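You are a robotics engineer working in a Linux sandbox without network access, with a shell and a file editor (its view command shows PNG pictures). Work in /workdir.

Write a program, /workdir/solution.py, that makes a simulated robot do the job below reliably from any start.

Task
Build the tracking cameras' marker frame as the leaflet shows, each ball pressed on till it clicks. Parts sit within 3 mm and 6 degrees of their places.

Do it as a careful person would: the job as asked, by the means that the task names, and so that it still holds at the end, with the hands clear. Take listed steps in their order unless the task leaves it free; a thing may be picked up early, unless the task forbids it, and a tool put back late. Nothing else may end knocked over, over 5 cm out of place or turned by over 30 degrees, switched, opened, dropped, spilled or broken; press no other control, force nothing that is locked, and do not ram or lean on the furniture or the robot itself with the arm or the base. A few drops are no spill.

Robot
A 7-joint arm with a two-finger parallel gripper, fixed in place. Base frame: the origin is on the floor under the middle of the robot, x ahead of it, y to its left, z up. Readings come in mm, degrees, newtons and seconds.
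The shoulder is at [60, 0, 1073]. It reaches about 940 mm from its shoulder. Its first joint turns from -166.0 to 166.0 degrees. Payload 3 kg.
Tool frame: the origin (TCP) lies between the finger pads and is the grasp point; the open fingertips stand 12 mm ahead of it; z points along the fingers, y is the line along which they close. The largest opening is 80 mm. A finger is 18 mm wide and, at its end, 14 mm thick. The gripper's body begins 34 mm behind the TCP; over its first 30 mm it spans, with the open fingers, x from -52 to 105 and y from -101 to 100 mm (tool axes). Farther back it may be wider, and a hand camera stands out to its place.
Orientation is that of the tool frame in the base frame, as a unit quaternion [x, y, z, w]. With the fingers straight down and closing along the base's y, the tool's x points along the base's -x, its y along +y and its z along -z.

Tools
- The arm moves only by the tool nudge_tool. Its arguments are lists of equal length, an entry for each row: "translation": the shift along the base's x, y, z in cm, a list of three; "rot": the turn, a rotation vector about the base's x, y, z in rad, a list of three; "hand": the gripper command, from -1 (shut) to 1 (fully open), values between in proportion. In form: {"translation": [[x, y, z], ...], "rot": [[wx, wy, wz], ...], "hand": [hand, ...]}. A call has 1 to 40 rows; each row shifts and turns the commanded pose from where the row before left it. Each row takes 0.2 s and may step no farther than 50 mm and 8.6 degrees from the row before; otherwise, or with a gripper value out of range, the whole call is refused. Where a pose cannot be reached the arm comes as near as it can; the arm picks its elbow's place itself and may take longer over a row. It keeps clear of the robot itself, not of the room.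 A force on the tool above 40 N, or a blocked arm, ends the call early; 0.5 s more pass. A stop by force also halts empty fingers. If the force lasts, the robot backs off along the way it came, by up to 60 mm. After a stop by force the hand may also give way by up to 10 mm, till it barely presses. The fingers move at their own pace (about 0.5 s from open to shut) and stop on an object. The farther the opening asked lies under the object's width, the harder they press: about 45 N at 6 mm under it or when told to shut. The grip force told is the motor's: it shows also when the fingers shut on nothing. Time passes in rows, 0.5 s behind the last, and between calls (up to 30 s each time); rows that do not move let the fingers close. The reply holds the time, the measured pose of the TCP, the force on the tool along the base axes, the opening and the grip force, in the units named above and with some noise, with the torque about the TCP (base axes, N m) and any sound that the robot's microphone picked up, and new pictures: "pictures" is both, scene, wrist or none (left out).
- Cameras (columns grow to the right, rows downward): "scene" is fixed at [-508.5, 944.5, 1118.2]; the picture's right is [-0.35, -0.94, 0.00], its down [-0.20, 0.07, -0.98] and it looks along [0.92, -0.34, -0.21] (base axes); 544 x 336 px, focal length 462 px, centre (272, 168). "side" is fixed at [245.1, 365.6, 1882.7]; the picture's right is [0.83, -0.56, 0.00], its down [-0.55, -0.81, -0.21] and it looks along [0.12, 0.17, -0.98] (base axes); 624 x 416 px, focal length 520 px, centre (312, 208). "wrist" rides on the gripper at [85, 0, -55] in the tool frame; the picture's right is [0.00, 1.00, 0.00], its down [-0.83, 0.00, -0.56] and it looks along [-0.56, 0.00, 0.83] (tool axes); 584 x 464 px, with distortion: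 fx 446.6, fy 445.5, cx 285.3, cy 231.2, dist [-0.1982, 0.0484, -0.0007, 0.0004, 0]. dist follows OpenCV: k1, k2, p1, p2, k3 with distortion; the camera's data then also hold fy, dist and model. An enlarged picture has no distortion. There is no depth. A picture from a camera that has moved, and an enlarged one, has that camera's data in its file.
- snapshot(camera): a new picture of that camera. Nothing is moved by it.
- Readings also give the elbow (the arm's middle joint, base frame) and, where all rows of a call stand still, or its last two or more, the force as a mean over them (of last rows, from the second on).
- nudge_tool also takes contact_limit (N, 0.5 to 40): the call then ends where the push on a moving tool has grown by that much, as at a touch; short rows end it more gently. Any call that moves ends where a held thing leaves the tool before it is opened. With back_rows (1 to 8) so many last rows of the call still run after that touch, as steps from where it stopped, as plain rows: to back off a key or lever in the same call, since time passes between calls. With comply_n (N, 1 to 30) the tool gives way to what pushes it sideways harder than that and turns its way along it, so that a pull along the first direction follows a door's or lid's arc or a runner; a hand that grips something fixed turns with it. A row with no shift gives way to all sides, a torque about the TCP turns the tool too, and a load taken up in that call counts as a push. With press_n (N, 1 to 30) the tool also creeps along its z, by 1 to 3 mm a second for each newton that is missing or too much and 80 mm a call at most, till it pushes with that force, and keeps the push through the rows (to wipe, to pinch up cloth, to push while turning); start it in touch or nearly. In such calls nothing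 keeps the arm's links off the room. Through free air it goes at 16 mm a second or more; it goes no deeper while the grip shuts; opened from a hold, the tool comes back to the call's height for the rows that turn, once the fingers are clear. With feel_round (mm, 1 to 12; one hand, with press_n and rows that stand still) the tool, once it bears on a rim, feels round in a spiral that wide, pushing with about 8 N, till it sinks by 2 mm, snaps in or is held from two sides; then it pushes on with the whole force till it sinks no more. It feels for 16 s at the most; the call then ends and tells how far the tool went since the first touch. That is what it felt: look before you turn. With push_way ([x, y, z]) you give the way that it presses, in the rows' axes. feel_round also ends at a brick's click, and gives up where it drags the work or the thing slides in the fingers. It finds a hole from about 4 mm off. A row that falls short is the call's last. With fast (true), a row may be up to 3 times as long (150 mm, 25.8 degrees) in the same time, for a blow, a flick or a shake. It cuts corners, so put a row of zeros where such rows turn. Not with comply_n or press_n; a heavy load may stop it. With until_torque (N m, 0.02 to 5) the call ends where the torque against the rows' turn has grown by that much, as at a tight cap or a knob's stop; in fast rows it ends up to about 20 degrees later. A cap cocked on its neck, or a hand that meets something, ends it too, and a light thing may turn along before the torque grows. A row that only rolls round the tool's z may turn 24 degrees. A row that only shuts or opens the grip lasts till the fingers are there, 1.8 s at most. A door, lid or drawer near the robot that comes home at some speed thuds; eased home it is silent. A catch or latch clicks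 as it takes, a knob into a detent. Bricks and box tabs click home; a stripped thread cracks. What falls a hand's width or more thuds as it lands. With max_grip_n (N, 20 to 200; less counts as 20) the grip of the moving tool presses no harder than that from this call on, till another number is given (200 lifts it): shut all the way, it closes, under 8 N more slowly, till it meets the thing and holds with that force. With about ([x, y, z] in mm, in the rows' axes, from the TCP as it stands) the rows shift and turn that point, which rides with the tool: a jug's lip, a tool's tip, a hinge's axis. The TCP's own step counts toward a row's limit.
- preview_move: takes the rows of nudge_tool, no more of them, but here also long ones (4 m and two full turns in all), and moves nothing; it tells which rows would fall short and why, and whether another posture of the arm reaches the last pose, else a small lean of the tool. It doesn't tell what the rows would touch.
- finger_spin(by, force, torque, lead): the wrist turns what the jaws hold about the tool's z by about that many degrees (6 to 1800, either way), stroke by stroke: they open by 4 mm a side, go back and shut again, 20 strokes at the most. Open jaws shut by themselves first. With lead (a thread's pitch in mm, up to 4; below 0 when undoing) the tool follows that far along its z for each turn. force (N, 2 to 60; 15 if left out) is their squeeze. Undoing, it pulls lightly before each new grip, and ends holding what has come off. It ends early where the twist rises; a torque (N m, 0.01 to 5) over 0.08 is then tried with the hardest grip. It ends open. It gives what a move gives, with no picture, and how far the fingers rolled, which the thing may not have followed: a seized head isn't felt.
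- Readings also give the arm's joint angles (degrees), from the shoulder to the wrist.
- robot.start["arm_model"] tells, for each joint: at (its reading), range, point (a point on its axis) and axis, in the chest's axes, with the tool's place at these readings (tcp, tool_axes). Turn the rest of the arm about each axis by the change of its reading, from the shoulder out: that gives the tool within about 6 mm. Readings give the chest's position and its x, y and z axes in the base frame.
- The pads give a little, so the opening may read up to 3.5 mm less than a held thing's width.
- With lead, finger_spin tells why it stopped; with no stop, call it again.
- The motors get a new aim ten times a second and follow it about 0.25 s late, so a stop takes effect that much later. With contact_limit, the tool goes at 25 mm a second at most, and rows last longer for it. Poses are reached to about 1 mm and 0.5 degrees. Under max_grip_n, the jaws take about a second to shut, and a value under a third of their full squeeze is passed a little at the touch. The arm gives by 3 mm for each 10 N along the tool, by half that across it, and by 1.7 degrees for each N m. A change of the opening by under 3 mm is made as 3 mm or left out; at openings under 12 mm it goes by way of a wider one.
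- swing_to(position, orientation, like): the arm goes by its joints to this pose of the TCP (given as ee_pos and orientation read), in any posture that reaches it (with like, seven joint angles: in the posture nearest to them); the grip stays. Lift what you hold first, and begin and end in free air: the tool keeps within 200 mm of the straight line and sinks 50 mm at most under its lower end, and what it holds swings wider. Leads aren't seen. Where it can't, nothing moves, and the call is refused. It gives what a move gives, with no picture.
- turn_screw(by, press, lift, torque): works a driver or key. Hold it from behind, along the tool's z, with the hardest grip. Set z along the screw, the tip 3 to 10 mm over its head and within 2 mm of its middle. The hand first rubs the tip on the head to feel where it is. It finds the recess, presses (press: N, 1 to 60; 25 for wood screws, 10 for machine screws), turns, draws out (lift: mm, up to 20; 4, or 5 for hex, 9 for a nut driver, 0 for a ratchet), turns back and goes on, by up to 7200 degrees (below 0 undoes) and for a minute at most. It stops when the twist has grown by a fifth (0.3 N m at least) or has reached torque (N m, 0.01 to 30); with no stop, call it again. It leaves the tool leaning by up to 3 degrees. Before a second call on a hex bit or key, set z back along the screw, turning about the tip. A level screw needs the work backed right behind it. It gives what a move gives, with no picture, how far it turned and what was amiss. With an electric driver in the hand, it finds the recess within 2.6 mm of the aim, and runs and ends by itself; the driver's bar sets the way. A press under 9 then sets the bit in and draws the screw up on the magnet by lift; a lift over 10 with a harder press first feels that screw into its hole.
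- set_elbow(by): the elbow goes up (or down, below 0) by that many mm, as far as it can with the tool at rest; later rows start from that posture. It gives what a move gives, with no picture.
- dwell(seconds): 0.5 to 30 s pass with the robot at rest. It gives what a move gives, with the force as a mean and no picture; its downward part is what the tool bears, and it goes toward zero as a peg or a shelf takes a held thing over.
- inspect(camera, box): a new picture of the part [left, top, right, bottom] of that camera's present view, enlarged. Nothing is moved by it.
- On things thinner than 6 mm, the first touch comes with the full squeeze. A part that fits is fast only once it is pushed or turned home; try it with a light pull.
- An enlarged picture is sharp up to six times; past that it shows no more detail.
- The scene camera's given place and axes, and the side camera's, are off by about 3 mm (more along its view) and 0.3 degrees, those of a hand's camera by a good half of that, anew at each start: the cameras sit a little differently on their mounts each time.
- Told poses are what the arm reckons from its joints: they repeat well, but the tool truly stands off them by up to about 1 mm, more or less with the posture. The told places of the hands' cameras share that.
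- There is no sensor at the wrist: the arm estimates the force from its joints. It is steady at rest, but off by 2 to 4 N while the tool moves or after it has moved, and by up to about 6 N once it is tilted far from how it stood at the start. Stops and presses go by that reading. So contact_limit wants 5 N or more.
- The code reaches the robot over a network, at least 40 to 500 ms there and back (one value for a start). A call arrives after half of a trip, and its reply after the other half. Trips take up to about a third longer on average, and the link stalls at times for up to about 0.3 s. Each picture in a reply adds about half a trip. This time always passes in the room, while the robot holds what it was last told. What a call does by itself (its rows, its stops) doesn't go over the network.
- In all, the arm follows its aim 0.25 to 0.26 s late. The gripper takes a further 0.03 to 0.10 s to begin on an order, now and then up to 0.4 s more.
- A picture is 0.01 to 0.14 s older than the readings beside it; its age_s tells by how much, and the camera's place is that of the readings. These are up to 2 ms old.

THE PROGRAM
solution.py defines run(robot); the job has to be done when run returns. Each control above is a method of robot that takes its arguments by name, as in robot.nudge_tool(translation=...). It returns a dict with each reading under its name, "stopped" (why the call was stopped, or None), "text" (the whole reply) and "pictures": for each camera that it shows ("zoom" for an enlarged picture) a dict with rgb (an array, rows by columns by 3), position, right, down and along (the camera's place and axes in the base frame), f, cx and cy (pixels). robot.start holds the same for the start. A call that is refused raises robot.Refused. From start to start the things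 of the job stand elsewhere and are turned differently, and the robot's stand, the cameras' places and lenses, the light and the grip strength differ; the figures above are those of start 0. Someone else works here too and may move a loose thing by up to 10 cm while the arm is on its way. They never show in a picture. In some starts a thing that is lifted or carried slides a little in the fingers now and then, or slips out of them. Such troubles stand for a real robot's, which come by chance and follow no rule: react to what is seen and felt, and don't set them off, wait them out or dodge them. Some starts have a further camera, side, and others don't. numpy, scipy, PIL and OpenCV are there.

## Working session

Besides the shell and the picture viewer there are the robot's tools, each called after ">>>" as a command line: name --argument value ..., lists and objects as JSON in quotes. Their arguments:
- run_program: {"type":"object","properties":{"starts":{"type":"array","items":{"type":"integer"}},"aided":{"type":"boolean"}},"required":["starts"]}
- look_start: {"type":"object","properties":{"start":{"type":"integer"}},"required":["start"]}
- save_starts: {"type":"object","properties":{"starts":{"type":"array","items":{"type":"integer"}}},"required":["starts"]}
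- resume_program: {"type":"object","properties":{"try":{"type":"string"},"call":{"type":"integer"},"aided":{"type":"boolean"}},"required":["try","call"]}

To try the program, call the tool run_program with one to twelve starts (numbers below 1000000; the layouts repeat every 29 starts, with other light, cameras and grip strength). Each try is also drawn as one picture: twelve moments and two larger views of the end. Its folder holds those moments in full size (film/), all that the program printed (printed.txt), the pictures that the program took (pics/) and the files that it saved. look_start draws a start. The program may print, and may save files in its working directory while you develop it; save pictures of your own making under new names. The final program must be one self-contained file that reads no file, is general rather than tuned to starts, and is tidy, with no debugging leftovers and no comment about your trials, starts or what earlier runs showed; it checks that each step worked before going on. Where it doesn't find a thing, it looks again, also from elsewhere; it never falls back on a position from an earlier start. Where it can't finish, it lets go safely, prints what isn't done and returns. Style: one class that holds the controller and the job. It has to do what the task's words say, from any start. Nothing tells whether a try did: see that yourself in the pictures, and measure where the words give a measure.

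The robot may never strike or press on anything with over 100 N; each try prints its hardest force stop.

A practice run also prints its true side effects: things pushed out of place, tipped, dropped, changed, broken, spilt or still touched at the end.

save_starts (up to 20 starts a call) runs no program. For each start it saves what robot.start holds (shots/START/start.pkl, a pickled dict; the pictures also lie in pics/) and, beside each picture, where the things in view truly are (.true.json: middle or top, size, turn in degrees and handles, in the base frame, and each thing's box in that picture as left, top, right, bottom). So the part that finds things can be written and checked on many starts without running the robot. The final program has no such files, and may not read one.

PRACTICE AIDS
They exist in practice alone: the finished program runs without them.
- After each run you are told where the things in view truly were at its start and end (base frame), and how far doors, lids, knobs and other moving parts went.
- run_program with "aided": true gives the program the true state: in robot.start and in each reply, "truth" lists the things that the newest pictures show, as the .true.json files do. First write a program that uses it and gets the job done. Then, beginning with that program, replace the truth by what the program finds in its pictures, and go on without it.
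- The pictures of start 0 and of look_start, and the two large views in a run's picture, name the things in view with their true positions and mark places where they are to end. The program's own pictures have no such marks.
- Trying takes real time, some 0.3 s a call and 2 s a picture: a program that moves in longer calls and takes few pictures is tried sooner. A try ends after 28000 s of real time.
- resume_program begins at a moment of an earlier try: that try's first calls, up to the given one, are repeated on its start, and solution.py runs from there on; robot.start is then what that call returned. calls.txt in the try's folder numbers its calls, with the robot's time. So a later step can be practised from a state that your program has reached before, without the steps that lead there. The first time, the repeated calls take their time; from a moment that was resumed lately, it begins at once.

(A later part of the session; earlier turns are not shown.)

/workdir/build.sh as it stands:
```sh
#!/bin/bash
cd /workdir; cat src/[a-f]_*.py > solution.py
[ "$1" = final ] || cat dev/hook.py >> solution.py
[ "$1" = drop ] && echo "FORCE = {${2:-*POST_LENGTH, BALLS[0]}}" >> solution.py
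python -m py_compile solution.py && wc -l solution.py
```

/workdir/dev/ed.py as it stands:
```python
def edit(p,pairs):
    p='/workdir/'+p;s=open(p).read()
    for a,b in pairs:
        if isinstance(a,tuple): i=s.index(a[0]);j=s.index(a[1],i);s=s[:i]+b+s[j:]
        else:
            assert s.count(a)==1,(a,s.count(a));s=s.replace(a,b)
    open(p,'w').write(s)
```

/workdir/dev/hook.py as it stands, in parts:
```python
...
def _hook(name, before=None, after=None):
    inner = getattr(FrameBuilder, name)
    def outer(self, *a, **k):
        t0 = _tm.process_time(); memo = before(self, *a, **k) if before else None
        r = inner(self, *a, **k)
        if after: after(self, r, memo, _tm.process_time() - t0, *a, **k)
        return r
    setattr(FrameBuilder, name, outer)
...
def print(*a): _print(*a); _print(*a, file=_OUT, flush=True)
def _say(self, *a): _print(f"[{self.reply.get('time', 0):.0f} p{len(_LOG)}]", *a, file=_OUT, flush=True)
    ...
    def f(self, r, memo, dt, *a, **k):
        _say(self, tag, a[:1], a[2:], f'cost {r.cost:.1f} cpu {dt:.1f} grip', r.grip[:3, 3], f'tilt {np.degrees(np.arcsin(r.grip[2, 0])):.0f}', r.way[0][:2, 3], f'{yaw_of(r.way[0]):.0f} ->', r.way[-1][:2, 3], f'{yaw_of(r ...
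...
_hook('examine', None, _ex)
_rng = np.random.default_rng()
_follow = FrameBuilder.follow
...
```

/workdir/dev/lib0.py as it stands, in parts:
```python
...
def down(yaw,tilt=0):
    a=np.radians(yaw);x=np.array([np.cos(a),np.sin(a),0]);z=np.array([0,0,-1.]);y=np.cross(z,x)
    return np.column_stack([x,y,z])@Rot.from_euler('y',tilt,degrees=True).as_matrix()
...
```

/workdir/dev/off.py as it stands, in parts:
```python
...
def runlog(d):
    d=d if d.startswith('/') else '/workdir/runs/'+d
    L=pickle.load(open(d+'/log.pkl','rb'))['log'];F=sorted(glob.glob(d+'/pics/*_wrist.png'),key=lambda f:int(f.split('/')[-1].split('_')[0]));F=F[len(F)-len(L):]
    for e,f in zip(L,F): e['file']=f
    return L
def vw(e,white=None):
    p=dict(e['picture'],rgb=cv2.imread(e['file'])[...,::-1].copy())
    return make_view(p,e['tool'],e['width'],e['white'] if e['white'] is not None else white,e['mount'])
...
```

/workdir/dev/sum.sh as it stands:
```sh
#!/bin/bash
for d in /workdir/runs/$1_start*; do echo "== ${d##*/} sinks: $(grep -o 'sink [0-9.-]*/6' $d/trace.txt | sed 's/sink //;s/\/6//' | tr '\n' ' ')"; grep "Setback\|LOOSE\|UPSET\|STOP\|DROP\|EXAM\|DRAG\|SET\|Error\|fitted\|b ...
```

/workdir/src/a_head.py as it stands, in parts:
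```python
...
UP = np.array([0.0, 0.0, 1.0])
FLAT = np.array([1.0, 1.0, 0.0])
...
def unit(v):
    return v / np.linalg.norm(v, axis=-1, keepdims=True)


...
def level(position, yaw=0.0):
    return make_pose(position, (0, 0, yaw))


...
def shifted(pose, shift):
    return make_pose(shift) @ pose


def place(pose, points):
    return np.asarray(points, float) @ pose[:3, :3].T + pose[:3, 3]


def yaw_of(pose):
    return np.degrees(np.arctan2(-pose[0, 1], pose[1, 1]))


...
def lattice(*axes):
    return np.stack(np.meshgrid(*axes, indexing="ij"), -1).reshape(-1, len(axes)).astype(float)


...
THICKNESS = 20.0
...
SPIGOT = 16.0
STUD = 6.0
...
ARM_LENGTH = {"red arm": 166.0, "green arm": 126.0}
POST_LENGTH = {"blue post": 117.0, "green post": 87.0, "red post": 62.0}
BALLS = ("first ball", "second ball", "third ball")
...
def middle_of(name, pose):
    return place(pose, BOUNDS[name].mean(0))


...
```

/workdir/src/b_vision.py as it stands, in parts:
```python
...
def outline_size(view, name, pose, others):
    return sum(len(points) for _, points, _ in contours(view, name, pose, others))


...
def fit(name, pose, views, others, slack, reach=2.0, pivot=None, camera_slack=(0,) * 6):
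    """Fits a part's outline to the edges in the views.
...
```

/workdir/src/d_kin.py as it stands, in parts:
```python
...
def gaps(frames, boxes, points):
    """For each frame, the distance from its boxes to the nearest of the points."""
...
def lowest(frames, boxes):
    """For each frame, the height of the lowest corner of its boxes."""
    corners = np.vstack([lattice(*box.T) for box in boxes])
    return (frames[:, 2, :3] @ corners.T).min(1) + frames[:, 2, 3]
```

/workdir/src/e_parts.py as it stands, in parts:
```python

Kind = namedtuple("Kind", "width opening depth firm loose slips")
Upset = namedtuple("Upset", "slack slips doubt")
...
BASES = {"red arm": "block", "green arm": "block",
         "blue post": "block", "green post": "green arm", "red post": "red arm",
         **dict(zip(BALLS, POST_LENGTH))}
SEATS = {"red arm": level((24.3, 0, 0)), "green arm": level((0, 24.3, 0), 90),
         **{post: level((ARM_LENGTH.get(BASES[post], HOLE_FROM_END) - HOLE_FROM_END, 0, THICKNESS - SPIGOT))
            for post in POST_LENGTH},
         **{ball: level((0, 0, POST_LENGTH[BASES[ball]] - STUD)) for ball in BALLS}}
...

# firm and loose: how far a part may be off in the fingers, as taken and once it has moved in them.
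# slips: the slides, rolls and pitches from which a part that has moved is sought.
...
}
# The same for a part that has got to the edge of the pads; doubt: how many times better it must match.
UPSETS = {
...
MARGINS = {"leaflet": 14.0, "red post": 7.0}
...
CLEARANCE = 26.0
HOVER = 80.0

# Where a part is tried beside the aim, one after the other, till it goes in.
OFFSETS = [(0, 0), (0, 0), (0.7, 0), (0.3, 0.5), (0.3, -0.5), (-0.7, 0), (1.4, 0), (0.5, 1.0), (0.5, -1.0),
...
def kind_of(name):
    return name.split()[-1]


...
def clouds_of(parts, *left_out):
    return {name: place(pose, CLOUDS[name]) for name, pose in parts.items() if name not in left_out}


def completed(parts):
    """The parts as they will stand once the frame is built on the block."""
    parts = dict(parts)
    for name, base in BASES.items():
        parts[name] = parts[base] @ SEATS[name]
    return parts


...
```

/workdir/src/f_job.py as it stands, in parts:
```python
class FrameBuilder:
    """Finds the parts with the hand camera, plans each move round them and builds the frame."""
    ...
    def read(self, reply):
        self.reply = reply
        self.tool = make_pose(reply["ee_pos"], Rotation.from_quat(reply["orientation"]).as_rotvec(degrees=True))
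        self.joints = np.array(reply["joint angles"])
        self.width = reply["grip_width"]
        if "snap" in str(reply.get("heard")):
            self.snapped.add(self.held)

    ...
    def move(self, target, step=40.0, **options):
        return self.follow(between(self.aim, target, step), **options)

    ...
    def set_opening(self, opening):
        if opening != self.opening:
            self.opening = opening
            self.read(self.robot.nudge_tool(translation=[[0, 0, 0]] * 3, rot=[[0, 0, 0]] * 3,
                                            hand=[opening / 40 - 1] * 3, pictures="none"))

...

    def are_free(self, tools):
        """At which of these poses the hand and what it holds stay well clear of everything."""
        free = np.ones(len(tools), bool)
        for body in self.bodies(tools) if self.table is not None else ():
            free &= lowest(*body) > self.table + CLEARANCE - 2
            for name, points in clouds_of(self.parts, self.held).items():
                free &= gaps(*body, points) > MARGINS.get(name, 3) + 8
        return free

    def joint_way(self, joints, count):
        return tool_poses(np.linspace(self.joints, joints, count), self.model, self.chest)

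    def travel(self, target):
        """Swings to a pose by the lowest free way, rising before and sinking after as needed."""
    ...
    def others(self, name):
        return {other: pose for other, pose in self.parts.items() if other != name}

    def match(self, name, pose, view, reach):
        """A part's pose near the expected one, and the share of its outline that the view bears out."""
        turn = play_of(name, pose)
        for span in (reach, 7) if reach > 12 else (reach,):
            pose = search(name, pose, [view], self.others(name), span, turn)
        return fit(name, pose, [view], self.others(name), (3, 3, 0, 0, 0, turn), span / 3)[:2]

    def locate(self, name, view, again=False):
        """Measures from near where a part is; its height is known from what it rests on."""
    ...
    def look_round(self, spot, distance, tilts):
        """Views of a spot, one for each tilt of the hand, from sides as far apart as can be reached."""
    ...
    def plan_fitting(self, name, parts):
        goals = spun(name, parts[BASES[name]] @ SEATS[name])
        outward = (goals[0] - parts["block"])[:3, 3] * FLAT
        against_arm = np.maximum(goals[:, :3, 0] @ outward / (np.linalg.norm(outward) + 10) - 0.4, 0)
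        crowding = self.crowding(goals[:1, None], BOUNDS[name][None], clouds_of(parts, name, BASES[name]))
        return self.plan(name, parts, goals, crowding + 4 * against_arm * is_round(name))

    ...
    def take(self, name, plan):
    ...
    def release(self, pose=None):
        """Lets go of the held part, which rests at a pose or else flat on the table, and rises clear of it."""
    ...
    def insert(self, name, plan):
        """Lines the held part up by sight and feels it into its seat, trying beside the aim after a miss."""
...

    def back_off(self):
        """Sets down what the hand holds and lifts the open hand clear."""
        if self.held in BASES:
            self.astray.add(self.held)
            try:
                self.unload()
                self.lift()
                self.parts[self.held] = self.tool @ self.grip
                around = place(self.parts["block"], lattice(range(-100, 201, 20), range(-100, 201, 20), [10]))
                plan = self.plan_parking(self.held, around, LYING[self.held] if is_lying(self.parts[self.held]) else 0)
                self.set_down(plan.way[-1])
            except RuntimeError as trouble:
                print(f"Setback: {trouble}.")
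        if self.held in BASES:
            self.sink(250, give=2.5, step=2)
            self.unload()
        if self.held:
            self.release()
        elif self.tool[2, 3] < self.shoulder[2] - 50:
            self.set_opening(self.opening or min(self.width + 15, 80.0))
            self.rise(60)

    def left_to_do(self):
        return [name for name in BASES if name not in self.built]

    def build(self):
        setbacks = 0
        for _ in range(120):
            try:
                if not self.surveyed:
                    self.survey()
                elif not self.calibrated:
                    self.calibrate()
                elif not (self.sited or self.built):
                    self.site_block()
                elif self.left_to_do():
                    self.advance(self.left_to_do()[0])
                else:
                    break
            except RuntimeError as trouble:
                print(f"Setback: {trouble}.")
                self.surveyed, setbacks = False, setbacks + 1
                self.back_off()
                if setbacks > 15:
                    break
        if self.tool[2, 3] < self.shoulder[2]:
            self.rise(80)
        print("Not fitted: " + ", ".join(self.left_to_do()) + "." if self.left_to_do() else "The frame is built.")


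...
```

View /workdir/runs/032_start127/film.png

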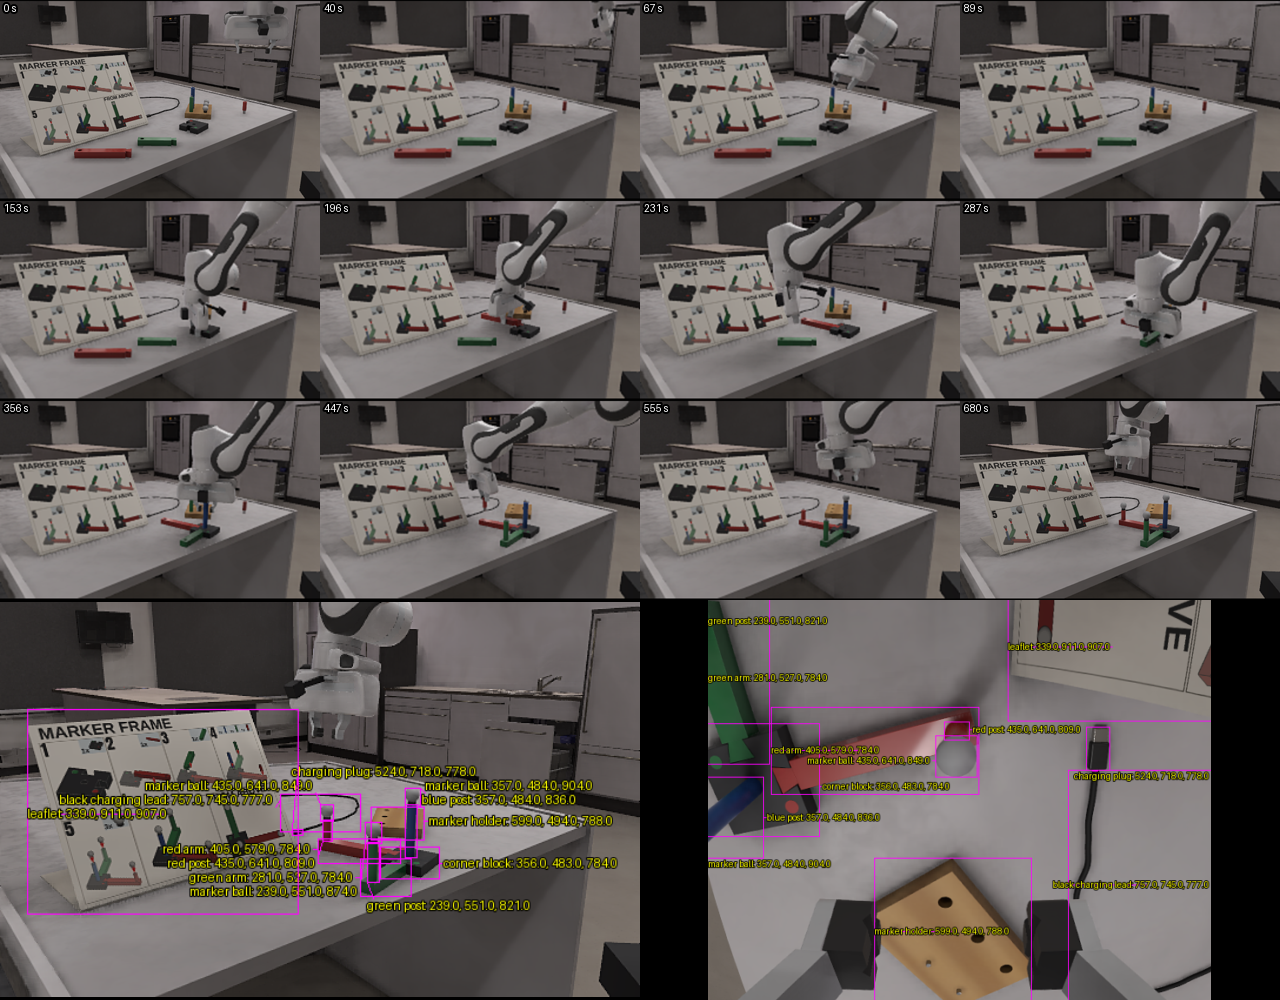

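```bash
cd /workdir/dev && cat > t42.py <<'E'
from off import *
L=runlog('032_start127')
for i in (31,36,37,40,42,43,46,49,50,52,55,58,73):
    e=L[i-1];v=vw(e);B=FrameBuilder.__new__(FrameBuilder);B.parts=dict(e['parts']);o=[]
    for n in ('block','red arm','green arm'):
        sz=outline_size(v,n,B.parts[n],B.others(n))
        if sz<20: o.append(f'{n} -');continue
        P,s=max((B.match(n,B.parts[n],v,r) for r in (3,10)),key=lambda f:f[1]);o.append(f'{n} {P[:2,3]} {yaw_of(P):.1f} s{s:.2f} n{sz}')
    print(i,' | '.join(o))
E
python t42.py; cat ../src/d_kin.py; ../dev/sum.sh 032 2>/dev/null | head -0; cd ..; grep -v -E '^\[.*\]    (loc|grip|sink|home|width|rows)' runs/032_start122/trace.txt | cut -c1-200 | head -60
```

```text
31 block [355.72 483.43] 59.0 s0.87 n164 | red arm [368.54 504.65] 59.3 s1.00 n270 | green arm -
36 block [356.09 483.52] 58.9 s0.95 n143 | red arm [370.66 506.11] 58.9 s1.00 n24 | green arm [335.88 496.31] 149.1 s1.00 n95
37 block [356.24 483.68] 59.0 s0.78 n167 | red arm [370.23 506.25] 59.1 s1.00 n53 | green arm [336.17 495.94] 149.1 s0.93 n248
40 block [356.47 483.56] 59.0 s0.84 n315 | red arm [368.91 504.62] 59.3 s1.00 n207 | green arm [333.95 496.64] 148.9 s1.00 n33
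42 block [356.41 483.53] 59.0 s0.89 n320 | red arm [368.83 504.56] 59.3 s1.00 n163 | green arm -
43 block [356.44 483.74] 59.0 s0.83 n280 | red arm [368.93 504.85] 59.3 s1.00 n207 | green arm [335.64 495.56] 148.8 s0.95 n98
46 block [356.06 483.94] 58.8 s0.89 n147 | red arm [368.98 505.69] 59.1 s1.00 n120 | green arm [335.9  496.48] 149.2 s0.96 n290
49 block [355.99 483.99] 58.9 s0.86 n152 | red arm [368.89 505.59] 59.1 s1.00 n121 | green arm [335.92 496.29] 149.8 s0.94 n237
50 block - | red arm - | green arm -
52 block - | red arm [368.25 504.32] 64.0 s0.93 n317 | green arm -
55 block [357.16 483.69] 61.4 s0.92 n34 | red arm [368.34 504.69] 63.9 s1.00 n282 | green arm -
58 block [356.27 484.41] 61.5 s0.85 n260 | red arm [368.32 506.17] 63.9 s1.00 n199 | green arm [333.43 496.91] 149.5 s1.00 n60
73 block [356.44 484.31] 61.2 s0.91 n119 | red arm [368.23 505.13] 63.8 s1.00 n271 | green arm -

UPPER_ARM, FOREARM, ELBOW_OFFSET, WRIST_OFFSET, HAND_LENGTH = 316.0, 384.0, 82.5, 88.0, 207.0
JOINT_LOW = np.array([-100.0, -94.0, -150.0, 30.0, -150.0, 12.0, -198.0])
JOINT_HIGH = np.array([100.0, 94.0, 150.0, 165.0, 150.0, 165.0, 108.0])
WRIST_LINK = np.array([[(40.0, -95.0, -265.0), (142.0, 95.0, -158.0)]])
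SWIVELS = np.array([0.0, -20.0, 20.0, -38.0, 38.0, -55.0, 55.0])


def joint_angles(tools, shoulder, swivels):
    """The joint angles for each tool pose and each swivel of the elbow, and the reach to spare."""
    def angle(a, b, axis):
        return np.arctan2(dot(np.cross(a, b), axis), dot(a, b))

    upper, lower = np.hypot(UPPER_ARM, ELBOW_OFFSET), np.hypot(FOREARM, ELBOW_OFFSET)
    crank = np.arctan2(ELBOW_OFFSET, [UPPER_ARM, FOREARM])
    swivels = np.radians(swivels)[:, None]
    x, z = tools[:, None, :3, 0], tools[:, None, :3, 2]
    flange = tools[:, None, :3, 3] - HAND_LENGTH * z - shoulder
    offset = unit(flange * FLAT - dot(flange * FLAT, z) * z)
    for _ in range(10):
        wrist = flange - WRIST_OFFSET * offset
        span = np.sqrt(dot(wrist, wrist))
        out = wrist / span
        lift = unit(UP - out[..., 2:] * out)
        lift = lift * np.cos(swivels) + np.cross(out, lift) * np.sin(swivels)
        bend = np.arccos(np.clip((span ** 2 - upper ** 2 - lower ** 2) / (2 * upper * lower), -1, 1))
        rise = np.arctan2(lower * np.sin(bend), upper + lower * np.cos(bend)) + crank[0]
        elbow = bend + crank.sum()
        forearm = out * np.cos(rise - elbow) + lift * np.sin(rise - elbow)
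        wanted = unit(forearm - dot(forearm, z) * z)
        settled = np.linalg.norm(wanted - offset, axis=-1) < 0.03
        offset = unit(offset + wanted + 1e-9)
    arm, hinge = out * np.cos(rise) + lift * np.sin(rise), np.cross(lift, out)
    ahead = np.where(dot(arm * FLAT, out) < 0, -1.0, 1.0)
    base = np.arctan2(ahead * arm[..., 1:2], ahead * arm[..., :1])
    joints = np.degrees(np.concatenate([
        base, ahead * np.arccos(arm[..., 2:]), angle(heading(np.degrees(base[..., 0]) + 90), hinge, arm), elbow,
        angle(hinge, np.cross(forearm, z), forearm), np.arccos(dot(forearm, z)), angle(-offset, x, z)], -1))
    joints[..., 6] = wrap(joints[..., 6] + 45) - 45
    return joints, np.where(settled, upper + lower - span[..., 0], -1.0)


def postures(tools, shoulder, swivels=SWIVELS):
    """The easiest posture for each tool pose, and its strain: inf where there is none."""
    joints, spare = joint_angles(np.reshape(tools, (-1, 4, 4)), shoulder, swivels)
    room = np.minimum(joints - JOINT_LOW, JOINT_HIGH - joints)
    strain = ((swivels / 45) ** 2 + (np.maximum(1 - room[..., 5:] / 20, 0) ** 2).sum(-1)
              + 1.5 * np.maximum(1 - spare / 45, 0) ** 2)
    strain = np.where((room.min(-1) > 0) & (spare > 5), strain, np.inf)
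    return joints[np.arange(len(joints)), strain.argmin(1)], strain.min(1)


def tool_poses(joints, model, chest):
    """The tool's poses for rows of joint angles."""
    poses = np.tile(make_pose(chest), (len(joints), 1, 1))
    for axis, point, turns in zip(model["axis"], np.array(model["point"]), (joints - model["at"]).T):
        link = np.tile(np.eye(4), (len(joints), 1, 1))
        link[:, :3, :3] = Rotation.from_rotvec(np.outer(turns, unit(np.array(axis))), degrees=True).as_matrix()
        link[:, :3, 3] = point - link[:, :3, :3] @ point
        poses = poses @ link
    tool = make_pose(model["tcp"])
    tool[:3, :3] = Rotation.from_matrix(np.transpose(model["tool_axes"])).as_matrix()
    return poses @ tool


def between(a, b, step):
    """At most 40 poses that lead straight from a to b."""
    shift, turn = b[:3, 3] - a[:3, 3], turn_between(a, b)
    count = min(int(max(np.linalg.norm(shift) / step, np.linalg.norm(turn) / min(step / 2, 7.5))) + 1, 40)
    return [make_pose(a[:3, 3] + t * shift, t * turn) @ shifted(a, -a[:3, 3]) for t in np.arange(1, count + 1) / count]


def hand_boxes(opening):
    """Boxes round the fingers, the gripper, its camera and the wrist, in the tool frame."""
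    half = opening / 2
    return np.array([
        [(-9.5, half, -9), (9.5, half + 14.5, 12)], [(-9.5, -half - 14.5, -9), (9.5, -half, 12)],
        [(-11, half + 2, -34), (11, half + 27, -9)], [(-11, -half - 27, -34), (11, -half - 2, -9)],
        [(-24, -102, -65), (24, 102, -34)], [(-31, -102, -110), (31, 102, -65)], [(-53, -19, -85), (-24, 19, -44)],
        [(74, -26, -86), (111, 26, -50)], [(31, -15, -100), (80, 15, -70)], [(-48, -93, -260), (48, 85, -110)]])


def cloud(name):
    """Points on and in a part, for telling what touches it."""
    spacing = 20 if name == "leaflet" else 11
    return lattice(*(np.linspace(low, high, int((high - low) / spacing) + 2) for low, high in BOUNDS[name].T))


CLOUDS = {name: cloud(name) for name in MODELS}


def gaps(frames, boxes, points):
    """For each frame, the distance from its boxes to the nearest of the points."""
    nearest = np.full(len(frames), np.inf)
    middle = points.mean(0)
    reach = np.linalg.norm(np.abs(boxes).max(1), axis=1).max() + np.linalg.norm(points - middle, axis=1).max() + 40
    close = np.flatnonzero(np.linalg.norm(frames[:, :3, 3] - middle, axis=1) < reach)
    for rows in np.array_split(close, len(close) // 300 + 1):
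        local = ((points - frames[rows, None, :3, 3]) @ frames[rows, :3, :3]).astype(np.float32)
        for low, high in boxes.astype(np.float32):
            outside = np.maximum(np.maximum(low - local, local - high), 0)
            nearest[rows] = np.minimum(nearest[rows], np.einsum("npk,npk->np", outside, outside).min(1, initial=np.inf))
    return np.sqrt(nearest)


def lowest(frames, boxes):
    """For each frame, the height of the lowest corner of its boxes."""
    corners = np.vstack([lattice(*box.T) for box in boxes])
    return (frames[:, 2, :3] @ corners.T).min(1) + frames[:, 2, 3]

[22 p8] SURVEY cpu 14.7 table 777.3 ll969,485,0 hh756,3,0 bb750,324,0 ra775,610,0 ga874,364,0 bp784,12,6 gp769,64,6 rp848,143,0 fb727,-5,22 sb711,48,22 tb742,-57,22
[66 p14] CALIB table 774.94 sup 0.94 mount [-0.48 -0.36  0.48] [-0.1   0.01  0.01]
[89 p22] SURVEY cpu 2.1 table 774.9 ll969,485,0 hh758,3,0 bb752,324,0 ra778,611,0 ga876,363,0 bp784,13,6 gp771,65,6 rp849,144,0 fb728,-5,22 sb712,48,22 tb743,-57,22
[89 p22] SITE () () cost 23.5 cpu 20.8 grip [25.46 25.46 15.  ] tilt 0 [751.78 324.16] 95 -> [811.78 224.16] 125
[89 p22] TAKE ('block',) () cost 23.5 cpu 0.0 grip [25.46 25.46 15.  ] tilt 0 [751.78 324.16] 95 -> [811.78 224.16] 125
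[144 p25] PARK ('red arm',) () cost 8.9 cpu 0.6 grip [150.   0.  16.] tilt -10 [777.91 611.09] -107 -> [797.91 351.09] 133
[144 p25] DRAG red arm
[144 p25] TAKE ('red arm',) () cost 1.2 cpu 0.0 grip [82.88  0.21 33.6 ] tilt 35 [777.91 611.09] -107 -> [747.25 537.2 ] -107
[197 p34] SURVEY cpu 2.8 table 774.9 ll969,488,0 hh757,3,0 bb808,222,0 ra751,548,0 ga876,362,0 bp784,13,6 gp772,65,6 rp850,144,0 fb729,-5,22 sb713,47,22 tb743,-58,22
[197 p34] SITE () () cost 21.6 cpu 19.4 grip [25.46 25.46 15.  ] tilt 0 [808.5  222.48] 124 -> [808.5  222.48] 124
[197 p34] PARK ('red arm',) () cost 7.2 cpu 0.6 grip [102.8   0.   16. ] tilt -10 [750.6  548.34] -107 -> [810.6  328.34] 133
[197 p34] DRAG red arm
[197 p34] TAKE ('red arm',) () cost 0.4 cpu 0.0 grip [81.3   3.35 33.07] tilt 20 [750.6  548.34] -107 -> [727.44 498.36] -107
[271 p43] SURVEY cpu 3.3 table 774.9 ll971,486,0 hh757,3,0 bb809,222,0 ra727,493,0 ga877,364,0 bp786,12,6 gp771,65,6 rp851,143,0 fb728,-5,22 sb712,48,22 tb743,-57,22
[271 p43] SITE () () cost 17.3 cpu 19.0 grip [25.46 25.46 15.  ] tilt 0 [809.28 222.35] 123 -> [809.28 222.35] 123
[271 p43] PARK ('green arm',) () cost inf cpu 0.6 grip [32.  0. 16.] tilt -10 [876.78 363.6 ] -73 -> [716.78 203.6 ] 107
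[271 p43] DRAG green arm
[271 p43] TAKE ('green arm',) () cost 2.7 cpu 0.0 grip [63.01  0.24 33.6 ] tilt 35 [876.78 363.6 ] -73 -> [815.53 415.05] -73
[348 p52] SURVEY cpu 1.9 table 774.9 ll971,486,0 hh758,3,0 bb809,222,0 ra726,493,0 ga827,409,0 bp785,12,6 gp772,64,6 rp850,143,0 fb729,-5,22 sb712,47,22 tb744,-58,22
[348 p52] SITE () () cost 15.9 cpu 16.8 grip [25.46 25.46 15.  ] tilt 0 [809.12 221.8 ] 123 -> [809.12 221.8 ] 123
[348 p52] PARK ('green arm',) () cost inf cpu 0.5 grip [32.  0. 16.] tilt -10 [826.86 408.69] -71 -> [826.86 308.69] 129
[348 p52] DRAG green arm
[348 p52] TAKE ('green arm',) () cost 0.8 cpu 0.0 grip [63.08  0.23 33.6 ] tilt 35 [826.86 408.69] -71 -> [747.31 417.15] -71
[424 p61] SURVEY cpu 3.2 table 774.9 ll956,484,0 hh758,4,0 bb809,222,0 ra726,492,0 ga751,416,0 bp785,11,6 gp772,65,6 rp851,143,0 fb728,-5,22 sb712,47,22 tb744,-57,22
[424 p61] SITE () () cost 25.5 cpu 22.0 grip [25.46 25.46 15.  ] tilt 0 [808.88 222.16] 124 -> [728.88 242.16] -56
[424 p61] DRAG green arm
[424 p61] TAKE ('green arm',) () cost 0.6 cpu 0.0 grip [64.54  3.42 33.07] tilt 20 [751.44 415.53] -64 -> [727.45 379.25] -64
[501 p70] SURVEY cpu 3.2 table 774.9 ll969,488,0 hh755,4,0 bb810,222,0 ra726,493,0 ga727,380,0 bp784,13,6 gp771,65,6 rp851,143,0 fb728,-5,22 sb712,47,22 tb743,-57,22
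[501 p70] SITE () () cost 23.2 cpu 17.5 grip [25.46 25.46 15.  ] tilt 0 [809.53 222.38] 123 -> [809.53 222.38] 123
[501 p70] PARK ('green arm',) () cost 17.3 cpu 0.8 grip [78.8  0.  16. ] tilt 10 [726.95 380.36] -64 -> [826.95 100.36] -64
Setback: the green arm cannot be reached.
[543 p78] SURVEY cpu 3.4 table 774.9 ll969,488,0 hh757,3,0 bb810,222,0 ra726,493,0 ga729,382,0 bp784,13,6 gp772,64,6 rp850,143,0 fb729,-5,22 sb712,47,22 tb744,-57,22
[543 p78] SITE () () cost 28.1 cpu 17.4 grip [25.46 25.46 15.  ] tilt 0 [809.55 222.3 ] 123 -> [809.55 222.3 ] 123
[543 p78] PARK ('green arm',) () cost 17.5 cpu 0.6 grip [78.8  0.  16. ] tilt 10 [729.23 381.56] -64 -> [829.23 101.56] -64
Setback: the green arm cannot be reached.
[584 p86] SURVEY cpu 3.1 table 774.9 ll972,487,0 hh755,4,0 bb808,222,0 ra726,492,0 ga727,380,0 bp785,13,6 gp771,65,6 rp850,143,0 fb728,-5,22 sb712,47,22 tb743,-57,22
[584 p86] SITE () () cost 32.7 cpu 16.9 grip [25.46 25.46 15.  ] tilt 0 [808.23 222.14] 123 -> [828.23 202.14] 123
[584 p86] PARK ('green arm',) () cost 1.6 cpu 0.9 grip [63.2  0.  16. ] tilt 10 [726.75 379.95] -64 -> [686.75 299.95] -84
[584 p86] TAKE ('green arm',) () cost 1.6 cpu 0.0 grip [63.2  0.  16. ] tilt 10 [726.75 379.95] -64 -> [686.75 299.95] -84
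[649 p89] SET [686.75 299.95 774.94] False
[649 p89] SITE () () cost 10.3 cpu 16.4 grip [25.46 25.46 15.  ] tilt 0 [808.23 222.14] 123 -> [808.23 222.14] 123
[649 p89] TAKE ('red arm',) () cost 2.4 cpu 0.0 grip [54.  0. 16.] tilt 22 [726.04 492.39] -107 -> [794.83 242.41] 123
[745 p95] TAKE ('green arm',) () cost 1.5 cpu 0.0 grip [42.  0. 16.] tilt 0 [686.75 299.95] -84 -> [790.12 208.97] -147
[818 p101] TAKE ('blue post',) () cost 0.1 cpu 0.0 grip [ 0.  0. 89.] tilt 10 [784.53  13.2 ] -43 -> [810.96 222.48] -27
[889 p107] TAKE ('green post',) () cost 0.0 cpu 0.0 grip [ 0.  0. 59.] tilt 10 [771.05  65.11] -43 -> [696.79 148.03] -42
[955 p113] TAKE ('red post',) () cost 0.8 cpu 0.0 grip [ 0.  0. 34.] tilt 10 [850.47 143.26] -30 -> [713.84 369.77] -57
[1023 p119] TAKE ('first ball',) () cost 0.8 cpu 0.0 grip [ 0.   0.  18.5] tilt 10 [727.98  -5.06] -58 -> [810.6  222.45] -27
[1099 p125] TAKE ('second ball',) () cost 0.6 cpu 0.0 grip [ 0.   0.  18.5] tilt 10 [712.03  46.99] -73 -> [696.93 148.03] -56
[1160 p131] TAKE ('third ball',) () cost 0.8 cpu 0.0 grip [ 0.   0.  18.5] tilt 10 [743.14 -57.43] -58 -> [713.97 370.1 ] -57
The frame is built.
cpu 263
```

```bash
cd /workdir && grep -n "completed(" src/*.py && python - <<'E'
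import sys
sys.path.insert(0,'dev'); from ed import edit
edit('src/e_parts.py',[('''"width opening depth firm loose slips")''','''"width opening depth sag firm loose slips")'''),
(('''# firm and loose: how far''','''# The same for a part that has got'''),'''# sag: the room kept under a carried part, as it may slide down.
# firm and loose: how far a part may be off in the fingers, as taken and once it has moved in them.
# slips: the slides, rolls and pitches from which a part that has moved is sought.
KINDS = {
    "block": Kind(width=46, opening=62, depth=0, sag=0, firm=None, loose=None, slips=None),
    "arm": Kind(width=26, opening=44, depth=THICKNESS, sag=12, firm=(1, 1, 0, 0, 0, 1), loose=(1, 1, 3, 0.5, 5, 1),
                slips=lattice(range(0, 13, 3), [0], (-8, 0, 8))),
    "post": Kind(width=17, opening=32, depth=SPIGOT, sag=21, firm=(1, 1, 0, 0.3, 0.1, 0),
                 loose=(0.3, 1, 3, 0.3, 0.1, 0), slips=lattice(range(0, 31, 3), [0], [0])),
    "ball": Kind(width=23, opening=40, depth=STUD, sag=0, firm=(1, 0.6, 0, 2, 0.1, 0), loose=(0.7, 0.4, 2, 6, 4, 0),
                 slips=[(slide, 4.6 * side * slide, pitch)
                        for slide, side, pitch in lattice((1, 3, 5), (-1, 0, 1), (-9, 0, 9))]),
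}
'''),
('''    """The parts as they will stand once the frame is built on the block."""
    parts = dict(parts)
    for name, base in BASES.items():
        parts[name] = parts[base] @ SEATS[name]
''','''    """The block and any other given parts, with the rest as they stand once they are fitted."""
    parts = dict(parts)
    for name, base in BASES.items():
        parts.setdefault(name, parts[base] @ SEATS[name])
'''),
('''HOVER = 80.0
''','''HOVER = 80.0
MOST_SKEW = 1.8
''')])
E
sed -n 1,45p src/e_parts.py; cat dev/ed.py
```

```text
src/e_parts.py:135:def completed(parts):
src/f_job.py:435:        frame, gone, costs = completed({"block": np.eye(4)}), ["block"], np.zeros(len(sites))
src/f_job.py:461:        frame = completed({"block": np.eye(4)})
src/f_job.py:712:                          swept(plan.way, BOUNDS[name][None]), *clouds_of(completed({"block": site})).values()])
src/f_job.py:758:        frame, parts = completed({"block": self.parts["block"]}), dict(self.parts)


Kind = namedtuple("Kind", "width opening depth sag firm loose slips")
Upset = namedtuple("Upset", "slack slips doubt")
Plan = namedtuple("Plan", "cost grip way")

# Each part with the one that carries it, in the leaflet's order.
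BASES = {"red arm": "block", "green arm": "block",
         "blue post": "block", "green post": "green arm", "red post": "red arm",
         **dict(zip(BALLS, POST_LENGTH))}
SEATS = {"red arm": level((24.3, 0, 0)), "green arm": level((0, 24.3, 0), 90),
         **{post: level((ARM_LENGTH.get(BASES[post], HOLE_FROM_END) - HOLE_FROM_END, 0, THICKNESS - SPIGOT))
            for post in POST_LENGTH},
         **{ball: level((0, 0, POST_LENGTH[BASES[ball]] - STUD)) for ball in BALLS}}
HOLDER_SLOTS = {"post": [(x, y, HOLDER_HEIGHT - SPIGOT) for x in (-55, 0, 55) for y in (-30, 30)],
                "ball": [(x, y, HOLDER_HEIGHT) for x in (-55, 0, 55) for y in (-30, 30)]}
HOLDER_SPOTS = [*lattice((-67, -27, 0, 27, 67), (-45, 45), [HOLDER_HEIGHT]), *lattice((-67, 67), [0], [HOLDER_HEIGHT])]

# sag: the room kept under a carried part, as it may slide down.
# firm and loose: how far a part may be off in the fingers, as taken and once it has moved in them.
# slips: the slides, rolls and pitches from which a part that has moved is sought.
KINDS = {
    "block": Kind(width=46, opening=62, depth=0, sag=0, firm=None, loose=None, slips=None),
    "arm": Kind(width=26, opening=44, depth=THICKNESS, sag=12, firm=(1, 1, 0, 0, 0, 1), loose=(1, 1, 3, 0.5, 5, 1),
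                slips=lattice(range(0, 13, 3), [0], (-8, 0, 8))),
    "post": Kind(width=17, opening=32, depth=SPIGOT, sag=21, firm=(1, 1, 0, 0.3, 0.1, 0),
                 loose=(0.3, 1, 3, 0.3, 0.1, 0), slips=lattice(range(0, 31, 3), [0], [0])),
    "ball": Kind(width=23, opening=40, depth=STUD, sag=0, firm=(1, 0.6, 0, 2, 0.1, 0), loose=(0.7, 0.4, 2, 6, 4, 0),
                 slips=[(slide, 4.6 * side * slide, pitch)
                        for slide, side, pitch in lattice((1, 3, 5), (-1, 0, 1), (-9, 0, 9))]),
}
# The same for a part that has got to the edge of the pads; doubt: how many times better it must match.
UPSETS = {
    "post": Upset(slack=(2, 1, 4, 1, 5, 0), slips=lattice(range(14, 36, 5), [0], range(-24, 25, 12)), doubt=1.15),
    "ball": Upset(slack=(3, 0.5, 3, 6, 8, 0), slips=lattice((-3, 0, 4), (-8, 0, 8), (-30, -12, 0)), doubt=1.8),
}
MARGINS = {"leaflet": 14.0, "red post": 7.0}
BLOCKED = 6.0
CLEARANCE = 26.0
HOVER = 80.0
MOST_SKEW = 1.8

# Where a part is tried beside the aim, one after the other, till it goes in.
OFFSETS = [(0, 0), (0, 0), (0.7, 0), (0.3, 0.5), (0.3, -0.5), (-0.7, 0), (1.4, 0), (0.5, 1.0), (0.5, -1.0),
           (-0.6, 0.7), (-0.6, -0.7), (-1.4, 0), (2.1, 0)]
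def edit(p,pairs):
    p='/workdir/'+p;s=open(p).read()
    for a,b in pairs:
        if isinstance(a,tuple): i=s.index(a[0]);j=s.index(a[1],i);s=s[:i]+b+s[j:]
        else:
            assert s.count(a)==1,(a,s.count(a));s=s.replace(a,b)
    open(p,'w').write(s)
```

```bash
cd /workdir && python - <<'E'
import sys
sys.path.insert(0,'dev'); from ed import edit
edit('src/f_job.py',[(('''    def are_free(self, tools):''','''    def joint_way('''),'''    def are_free(self, tools):
        """At which of these poses the hand and what it holds stay well clear of everything."""
        if self.table is None:
            return np.ones(len(tools), bool)
        bodies = self.bodies(tools)
        free = np.all([lowest(*body) > self.table + CLEARANCE - 2 for body in bodies], 0)
        bodies += [(shifted(frames, -KINDS[kind_of(self.held)].sag * UP), boxes) for frames, boxes in bodies[1:]]
        for name, points in clouds_of(self.parts, self.held).items():
            for body in bodies:
                free &= gaps(*body, points) > MARGINS.get(name, 3) + 8
        return free

'''),
('''    def back_off(self):''','''    def measure_skews(self):
        """Measures the built frame; tells how far the middle of each arm stands to the side of its place."""
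        self.set_opening(80.0)
        views = self.look_round(np.mean([self.parts[post][:3, 3] for post in POST_LENGTH], 0), 290, (20, 20))
        if not views:
            raise RuntimeError("the frame cannot be looked at")
        for name in ("block", *ARM_LENGTH):
            self.locate(name, max(views, key=lambda view: outline_size(view, name, self.parts[name], self.parts)))
            self.parts[name] = fit(name, self.parts[name], views, self.others(name), (2, 2, 0, 0, 0, 2))[0]
        self.parts.update(completed({name: self.parts[name] for name in ("block", *ARM_LENGTH)}))
        return {arm: abs(middle_of(arm, np.linalg.inv(self.parts["block"] @ SEATS[arm]) @ self.parts[arm])[1])
                for arm in ARM_LENGTH}

    def straighten(self, arm):
        """Leads an arm back to its place by its ball, which goes a little too far first, as the post has play."""
        ball = next(ball for ball in BALLS if BASES[BASES[ball]] == arm)
        plan = self.plan_fitting(ball, self.parts)
        if np.isinf(plan.cost):
            raise RuntimeError(f"the {ball} cannot be reached")
        self.take(ball, plan)
        frame = completed({"block": self.parts["block"]})
        shift = (frame[ball] - self.parts[ball])[:3, 3] * FLAT
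        goal = shifted(self.aim, shift)
        if self.move(shifted(goal, 3 * unit(shift)), step=1.5, contact_limit=9):
            self.move(goal, step=1.5)
        self.release(frame[ball])
        self.parts.update(frame)

    def square_up(self):
        """Straightens any arm that has swung in its slot; tells whether both stand square in the end."""
        for rounds_left in range(5, -1, -1):
            skews = self.measure_skews()
            if max(skews.values()) < MOST_SKEW or not rounds_left:
                return max(skews.values()) < MOST_SKEW
            self.straighten(max(skews, key=skews.get))

    def back_off(self):'''),
('''        setbacks = 0
        for _ in range(120):''','''        setbacks, square = 0, False
        for _ in range(120):'''),
('''                else:
                    break
            except''','''                else:
                    square = self.square_up()
                    break
            except'''),
('''        print("Not fitted: " + ", ".join(self.left_to_do()) + "." if self.left_to_do() else "The frame is built.")
''','''        if self.left_to_do():
            print("Not fitted: " + ", ".join(self.left_to_do()) + ".")
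        else:
            print("The frame is built." if square else "All parts are fitted, but an arm may stand askew.")
''')])
s=open('dev/hook.py').read()
s=s.replace("_rng = np.random.default_rng()","""_hook('measure_skews', None, lambda s, r, m, dt: _say(s, 'SKEW', {k: round(float(v), 2) for k, v in r.items()}, ' '.join(f"{n}: {middle_of(n, s.parts[n])[:2]} {yaw_of(s.parts[n]):.1f}" for n in ('block', *ARM_LENGTH)), f'cpu {dt:.1f}'))
SKEW = {}
def _sq(self):
    for arm in list(SKEW):
        self.measure_skews(); keep = SEATS[arm]; SEATS[arm] = keep @ level((8, 0, 0), SKEW.pop(arm)) @ level((-8, 0, 0))
        _say(self, 'FORCED SKEW', arm); self.straighten(arm); SEATS[arm] = keep
_hook('square_up', _sq)
_rng = np.random.default_rng()""")
open('dev/hook.py','w').write(s)
E
grep -n "def outline_size" -A3 src/b_vision.py; awk 'length>120' src/*.py
```

```text
86:def outline_size(view, name, pose, others):
87-    return sum(len(points) for _, points, _ in contours(view, name, pose, others))
88-
89-
```

```bash
cd /workdir && ./build.sh && echo 'SKEW.update({"red arm": 3.5, "green arm": -3.5})' >> solution.py
```

```text
1885 solution.py
```

>>> run_program --starts '[127,121,131,93]' --aided true

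```text
start 127: the program ran to its end; ended at 1104 s after 625 calls; force stops 0; side effects: none; picture: runs/033_start127/film.png
truly, at the start (base frame, mm): corner block middle [394.0, 522.0, 784.0], turned 57.0 degrees; red arm middle [138.0, 794.0, 784.0], turned 95.0 degrees; green arm middle [240.0, 645.0, 784.0], turned 94.0 degrees; green post middle [548.0, 530.0, 823.0], turned -6.0 degrees; blue post middle [602.0, 524.0, 838.0], turned -6.0 degrees; red post middle [612.0, 293.0, 805.0], turned -170.0 degrees; marker ball middle [651.0, 458.0, 811.0], turned -6.0 degrees; marker ball middle [596.0, 464.0, 811.0], turned -6.0 degrees; marker ball middle [541.0, 470.0, 811.0], turned -6.0 degrees; marker holder middle [599.0, 494.0, 788.0], turned -6.0 degrees
truly, at the end (base frame, mm): corner block middle [355.0, 480.0, 784.0], turned 58.0 degrees; red arm middle [412.0, 570.0, 784.0], turned 58.0 degrees; green arm middle [282.0, 525.0, 784.0], turned 148.0 degrees; green post middle [240.0, 551.0, 821.0], turned -2.0 degrees; blue post middle [355.0, 479.0, 836.0], turned -3.0 degrees; red post middle [449.0, 629.0, 809.0], turned -171.0 degrees; marker ball middle [267.0, 632.0, 789.0], turned 131.0 degrees; marker ball middle [355.0, 479.0, 904.0], turned -13.0 degrees; marker ball middle [541.0, 470.0, 811.0], turned -6.0 degrees
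Setback: the first ball has left the fingers.
Setback: the second ball has left the fingers.
Setback: not in sight: second ball.
Setback: not in sight: second ball.
Setback: not in sight: second ball.
Setback: not in sight: second ball.
Setback: not in sight: second ball.
Setback: not in sight: second ball.
Setback: not in sight: second ball.
Setback: not in sight: second ball.
Setback: not in sight: second ball.
Setback: not in sight: second ball.
Setback: not in sight: second ball.
Setback: not in sight: second ball.
Setback: not in sight: second ball.
Setback: not in sight: second ball.
Not fitted: second ball, third ball.
cpu 284

start 121: the program ran to its end; ended at 691 s after 484 calls; force stops 0; side effects: none; picture: runs/033_start121/film.png
truly, at the start (base frame, mm): corner block middle [360.0, 535.0, 784.0], turned -178.0 degrees; red arm middle [174.0, 768.0, 784.0], turned -152.0 degrees; green arm middle [277.0, 646.0, 784.0], turned 72.0 degrees; green post middle [495.0, 415.0, 823.0], turned -42.0 degrees; blue post middle [535.0, 378.0, 838.0], turned -42.0 degrees; red post middle [671.0, 239.0, 805.0], turned -2.0 degrees; marker ball middle [536.0, 297.0, 811.0], turned -42.0 degrees; marker ball middle [495.0, 334.0, 811.0], turned -42.0 degrees; marker ball middle [454.0, 371.0, 811.0], turned -42.0 degrees
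truly, at the end (base frame, mm): corner block middle [341.0, 518.0, 784.0], turned 23.0 degrees; red arm middle [439.0, 561.0, 784.0], turned 23.0 degrees; green arm middle [306.0, 598.0, 784.0], turned 114.0 degrees; green post middle [286.0, 643.0, 821.0], turned -38.0 degrees; blue post middle [341.0, 517.0, 836.0], turned -36.0 degrees; red post middle [502.0, 588.0, 809.0], turned -9.0 degrees; marker ball middle [502.0, 588.0, 849.0], turned -52.0 degrees; marker ball middle [286.0, 643.0, 874.0], turned -52.0 degrees; marker ball middle [341.0, 517.0, 904.0], turned -52.0 degrees; charging plug middle [559.0, 683.0, 778.0], turned 141.0 degrees; marker holder middle [515.0, 356.0, 788.0], turned -42.0 degrees; leaflet middle [417.0, 927.0, 907.0], turned -30.0 degrees
The frame is built.
cpu 113

start 131: the program ran to its end; ended at 764 s after 521 calls; force stops 0; side effects: none; picture: runs/033_start131/film.png
truly, at the start (base frame, mm): corner block middle [391.0, 605.0, 784.0], turned 20.0 degrees; red arm middle [111.0, 745.0, 784.0], turned 149.0 degrees; green arm middle [215.0, 572.0, 784.0], turned -70.0 degrees; green post middle [453.0, 489.0, 823.0], turned -28.0 degrees; blue post middle [501.0, 464.0, 838.0], turned -28.0 degrees; red post middle [313.0, 568.0, 805.0], turned 83.0 degrees; marker ball middle [522.0, 385.0, 811.0], turned -28.0 degrees; marker ball middle [473.0, 411.0, 811.0], turned -28.0 degrees; marker ball middle [425.0, 437.0, 811.0], turned -28.0 degrees
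truly, at the end (base frame, mm): corner block middle [272.0, 702.0, 784.0], turned 169.0 degrees; red arm middle [167.0, 723.0, 784.0], turned 168.0 degrees; green arm middle [255.0, 616.0, 784.0], turned -101.0 degrees; green post middle [245.0, 569.0, 821.0], turned -42.0 degrees; blue post middle [272.0, 702.0, 836.0], turned -27.0 degrees; red post middle [100.0, 737.0, 809.0], turned 102.0 degrees; marker ball middle [100.0, 737.0, 849.0], turned 3.0 degrees; marker ball middle [245.0, 569.0, 874.0], turned -27.0 degrees; marker ball middle [272.0, 702.0, 904.0], turned -11.0 degrees; leaflet middle [296.0, 976.0, 907.0], turned -33.0 degrees; charging plug middle [453.0, 718.0, 778.0], turned 141.0 degrees
The frame is built.
cpu 91

start 93: the program ran to its end; ended at 1494 s after 844 calls; force stops 0; side effects: none; picture: runs/033_start93/film.png
truly, at the start (base frame, mm): corner block middle [754.0, 325.0, 784.0], turned 94.0 degrees; red arm middle [753.0, 530.0, 784.0], turned -107.0 degrees; green arm middle [894.0, 303.0, 784.0], turned -73.0 degrees; green post middle [769.0, 65.0, 823.0], turned -73.0 degrees; blue post middle [785.0, 12.0, 838.0], turned -73.0 degrees; red post middle [851.0, 144.0, 805.0], turned 56.0 degrees; marker ball middle [743.0, -58.0, 811.0], turned -73.0 degrees; marker ball middle [728.0, -5.0, 811.0], turned -73.0 degrees; marker ball middle [712.0, 48.0, 811.0], turned -73.0 degrees
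truly, at the end (base frame, mm): corner block middle [739.0, 208.0, 784.0], turned -21.0 degrees; red arm middle [839.0, 169.0, 784.0], turned -22.0 degrees; green arm middle [771.0, 290.0, 784.0], turned 69.0 degrees; green post middle [789.0, 335.0, 821.0], turned -68.0 degrees; blue post middle [739.0, 208.0, 836.0], turned -66.0 degrees; red post middle [904.0, 143.0, 809.0], turned -11.0 degrees; marker ball middle [739.0, 208.0, 904.0], turned -51.0 degrees; marker ball middle [904.0, 143.0, 849.0], turned -145.0 degrees; marker ball middle [789.0, 335.0, 874.0], turned -38.0 degrees; charging plug middle [1028.0, 187.0, 778.0], turned 96.0 degrees; marker holder middle [756.0, 4.0, 788.0], turned -73.0 degrees; leaflet middle [1068.0, 483.0, 907.0], turned -89.0 degrees
Setback: the red arm is not where it was.
Setback: the red post is not where it was.
Setback: the red post is not where it was.
The frame is built.
cpu 282
```

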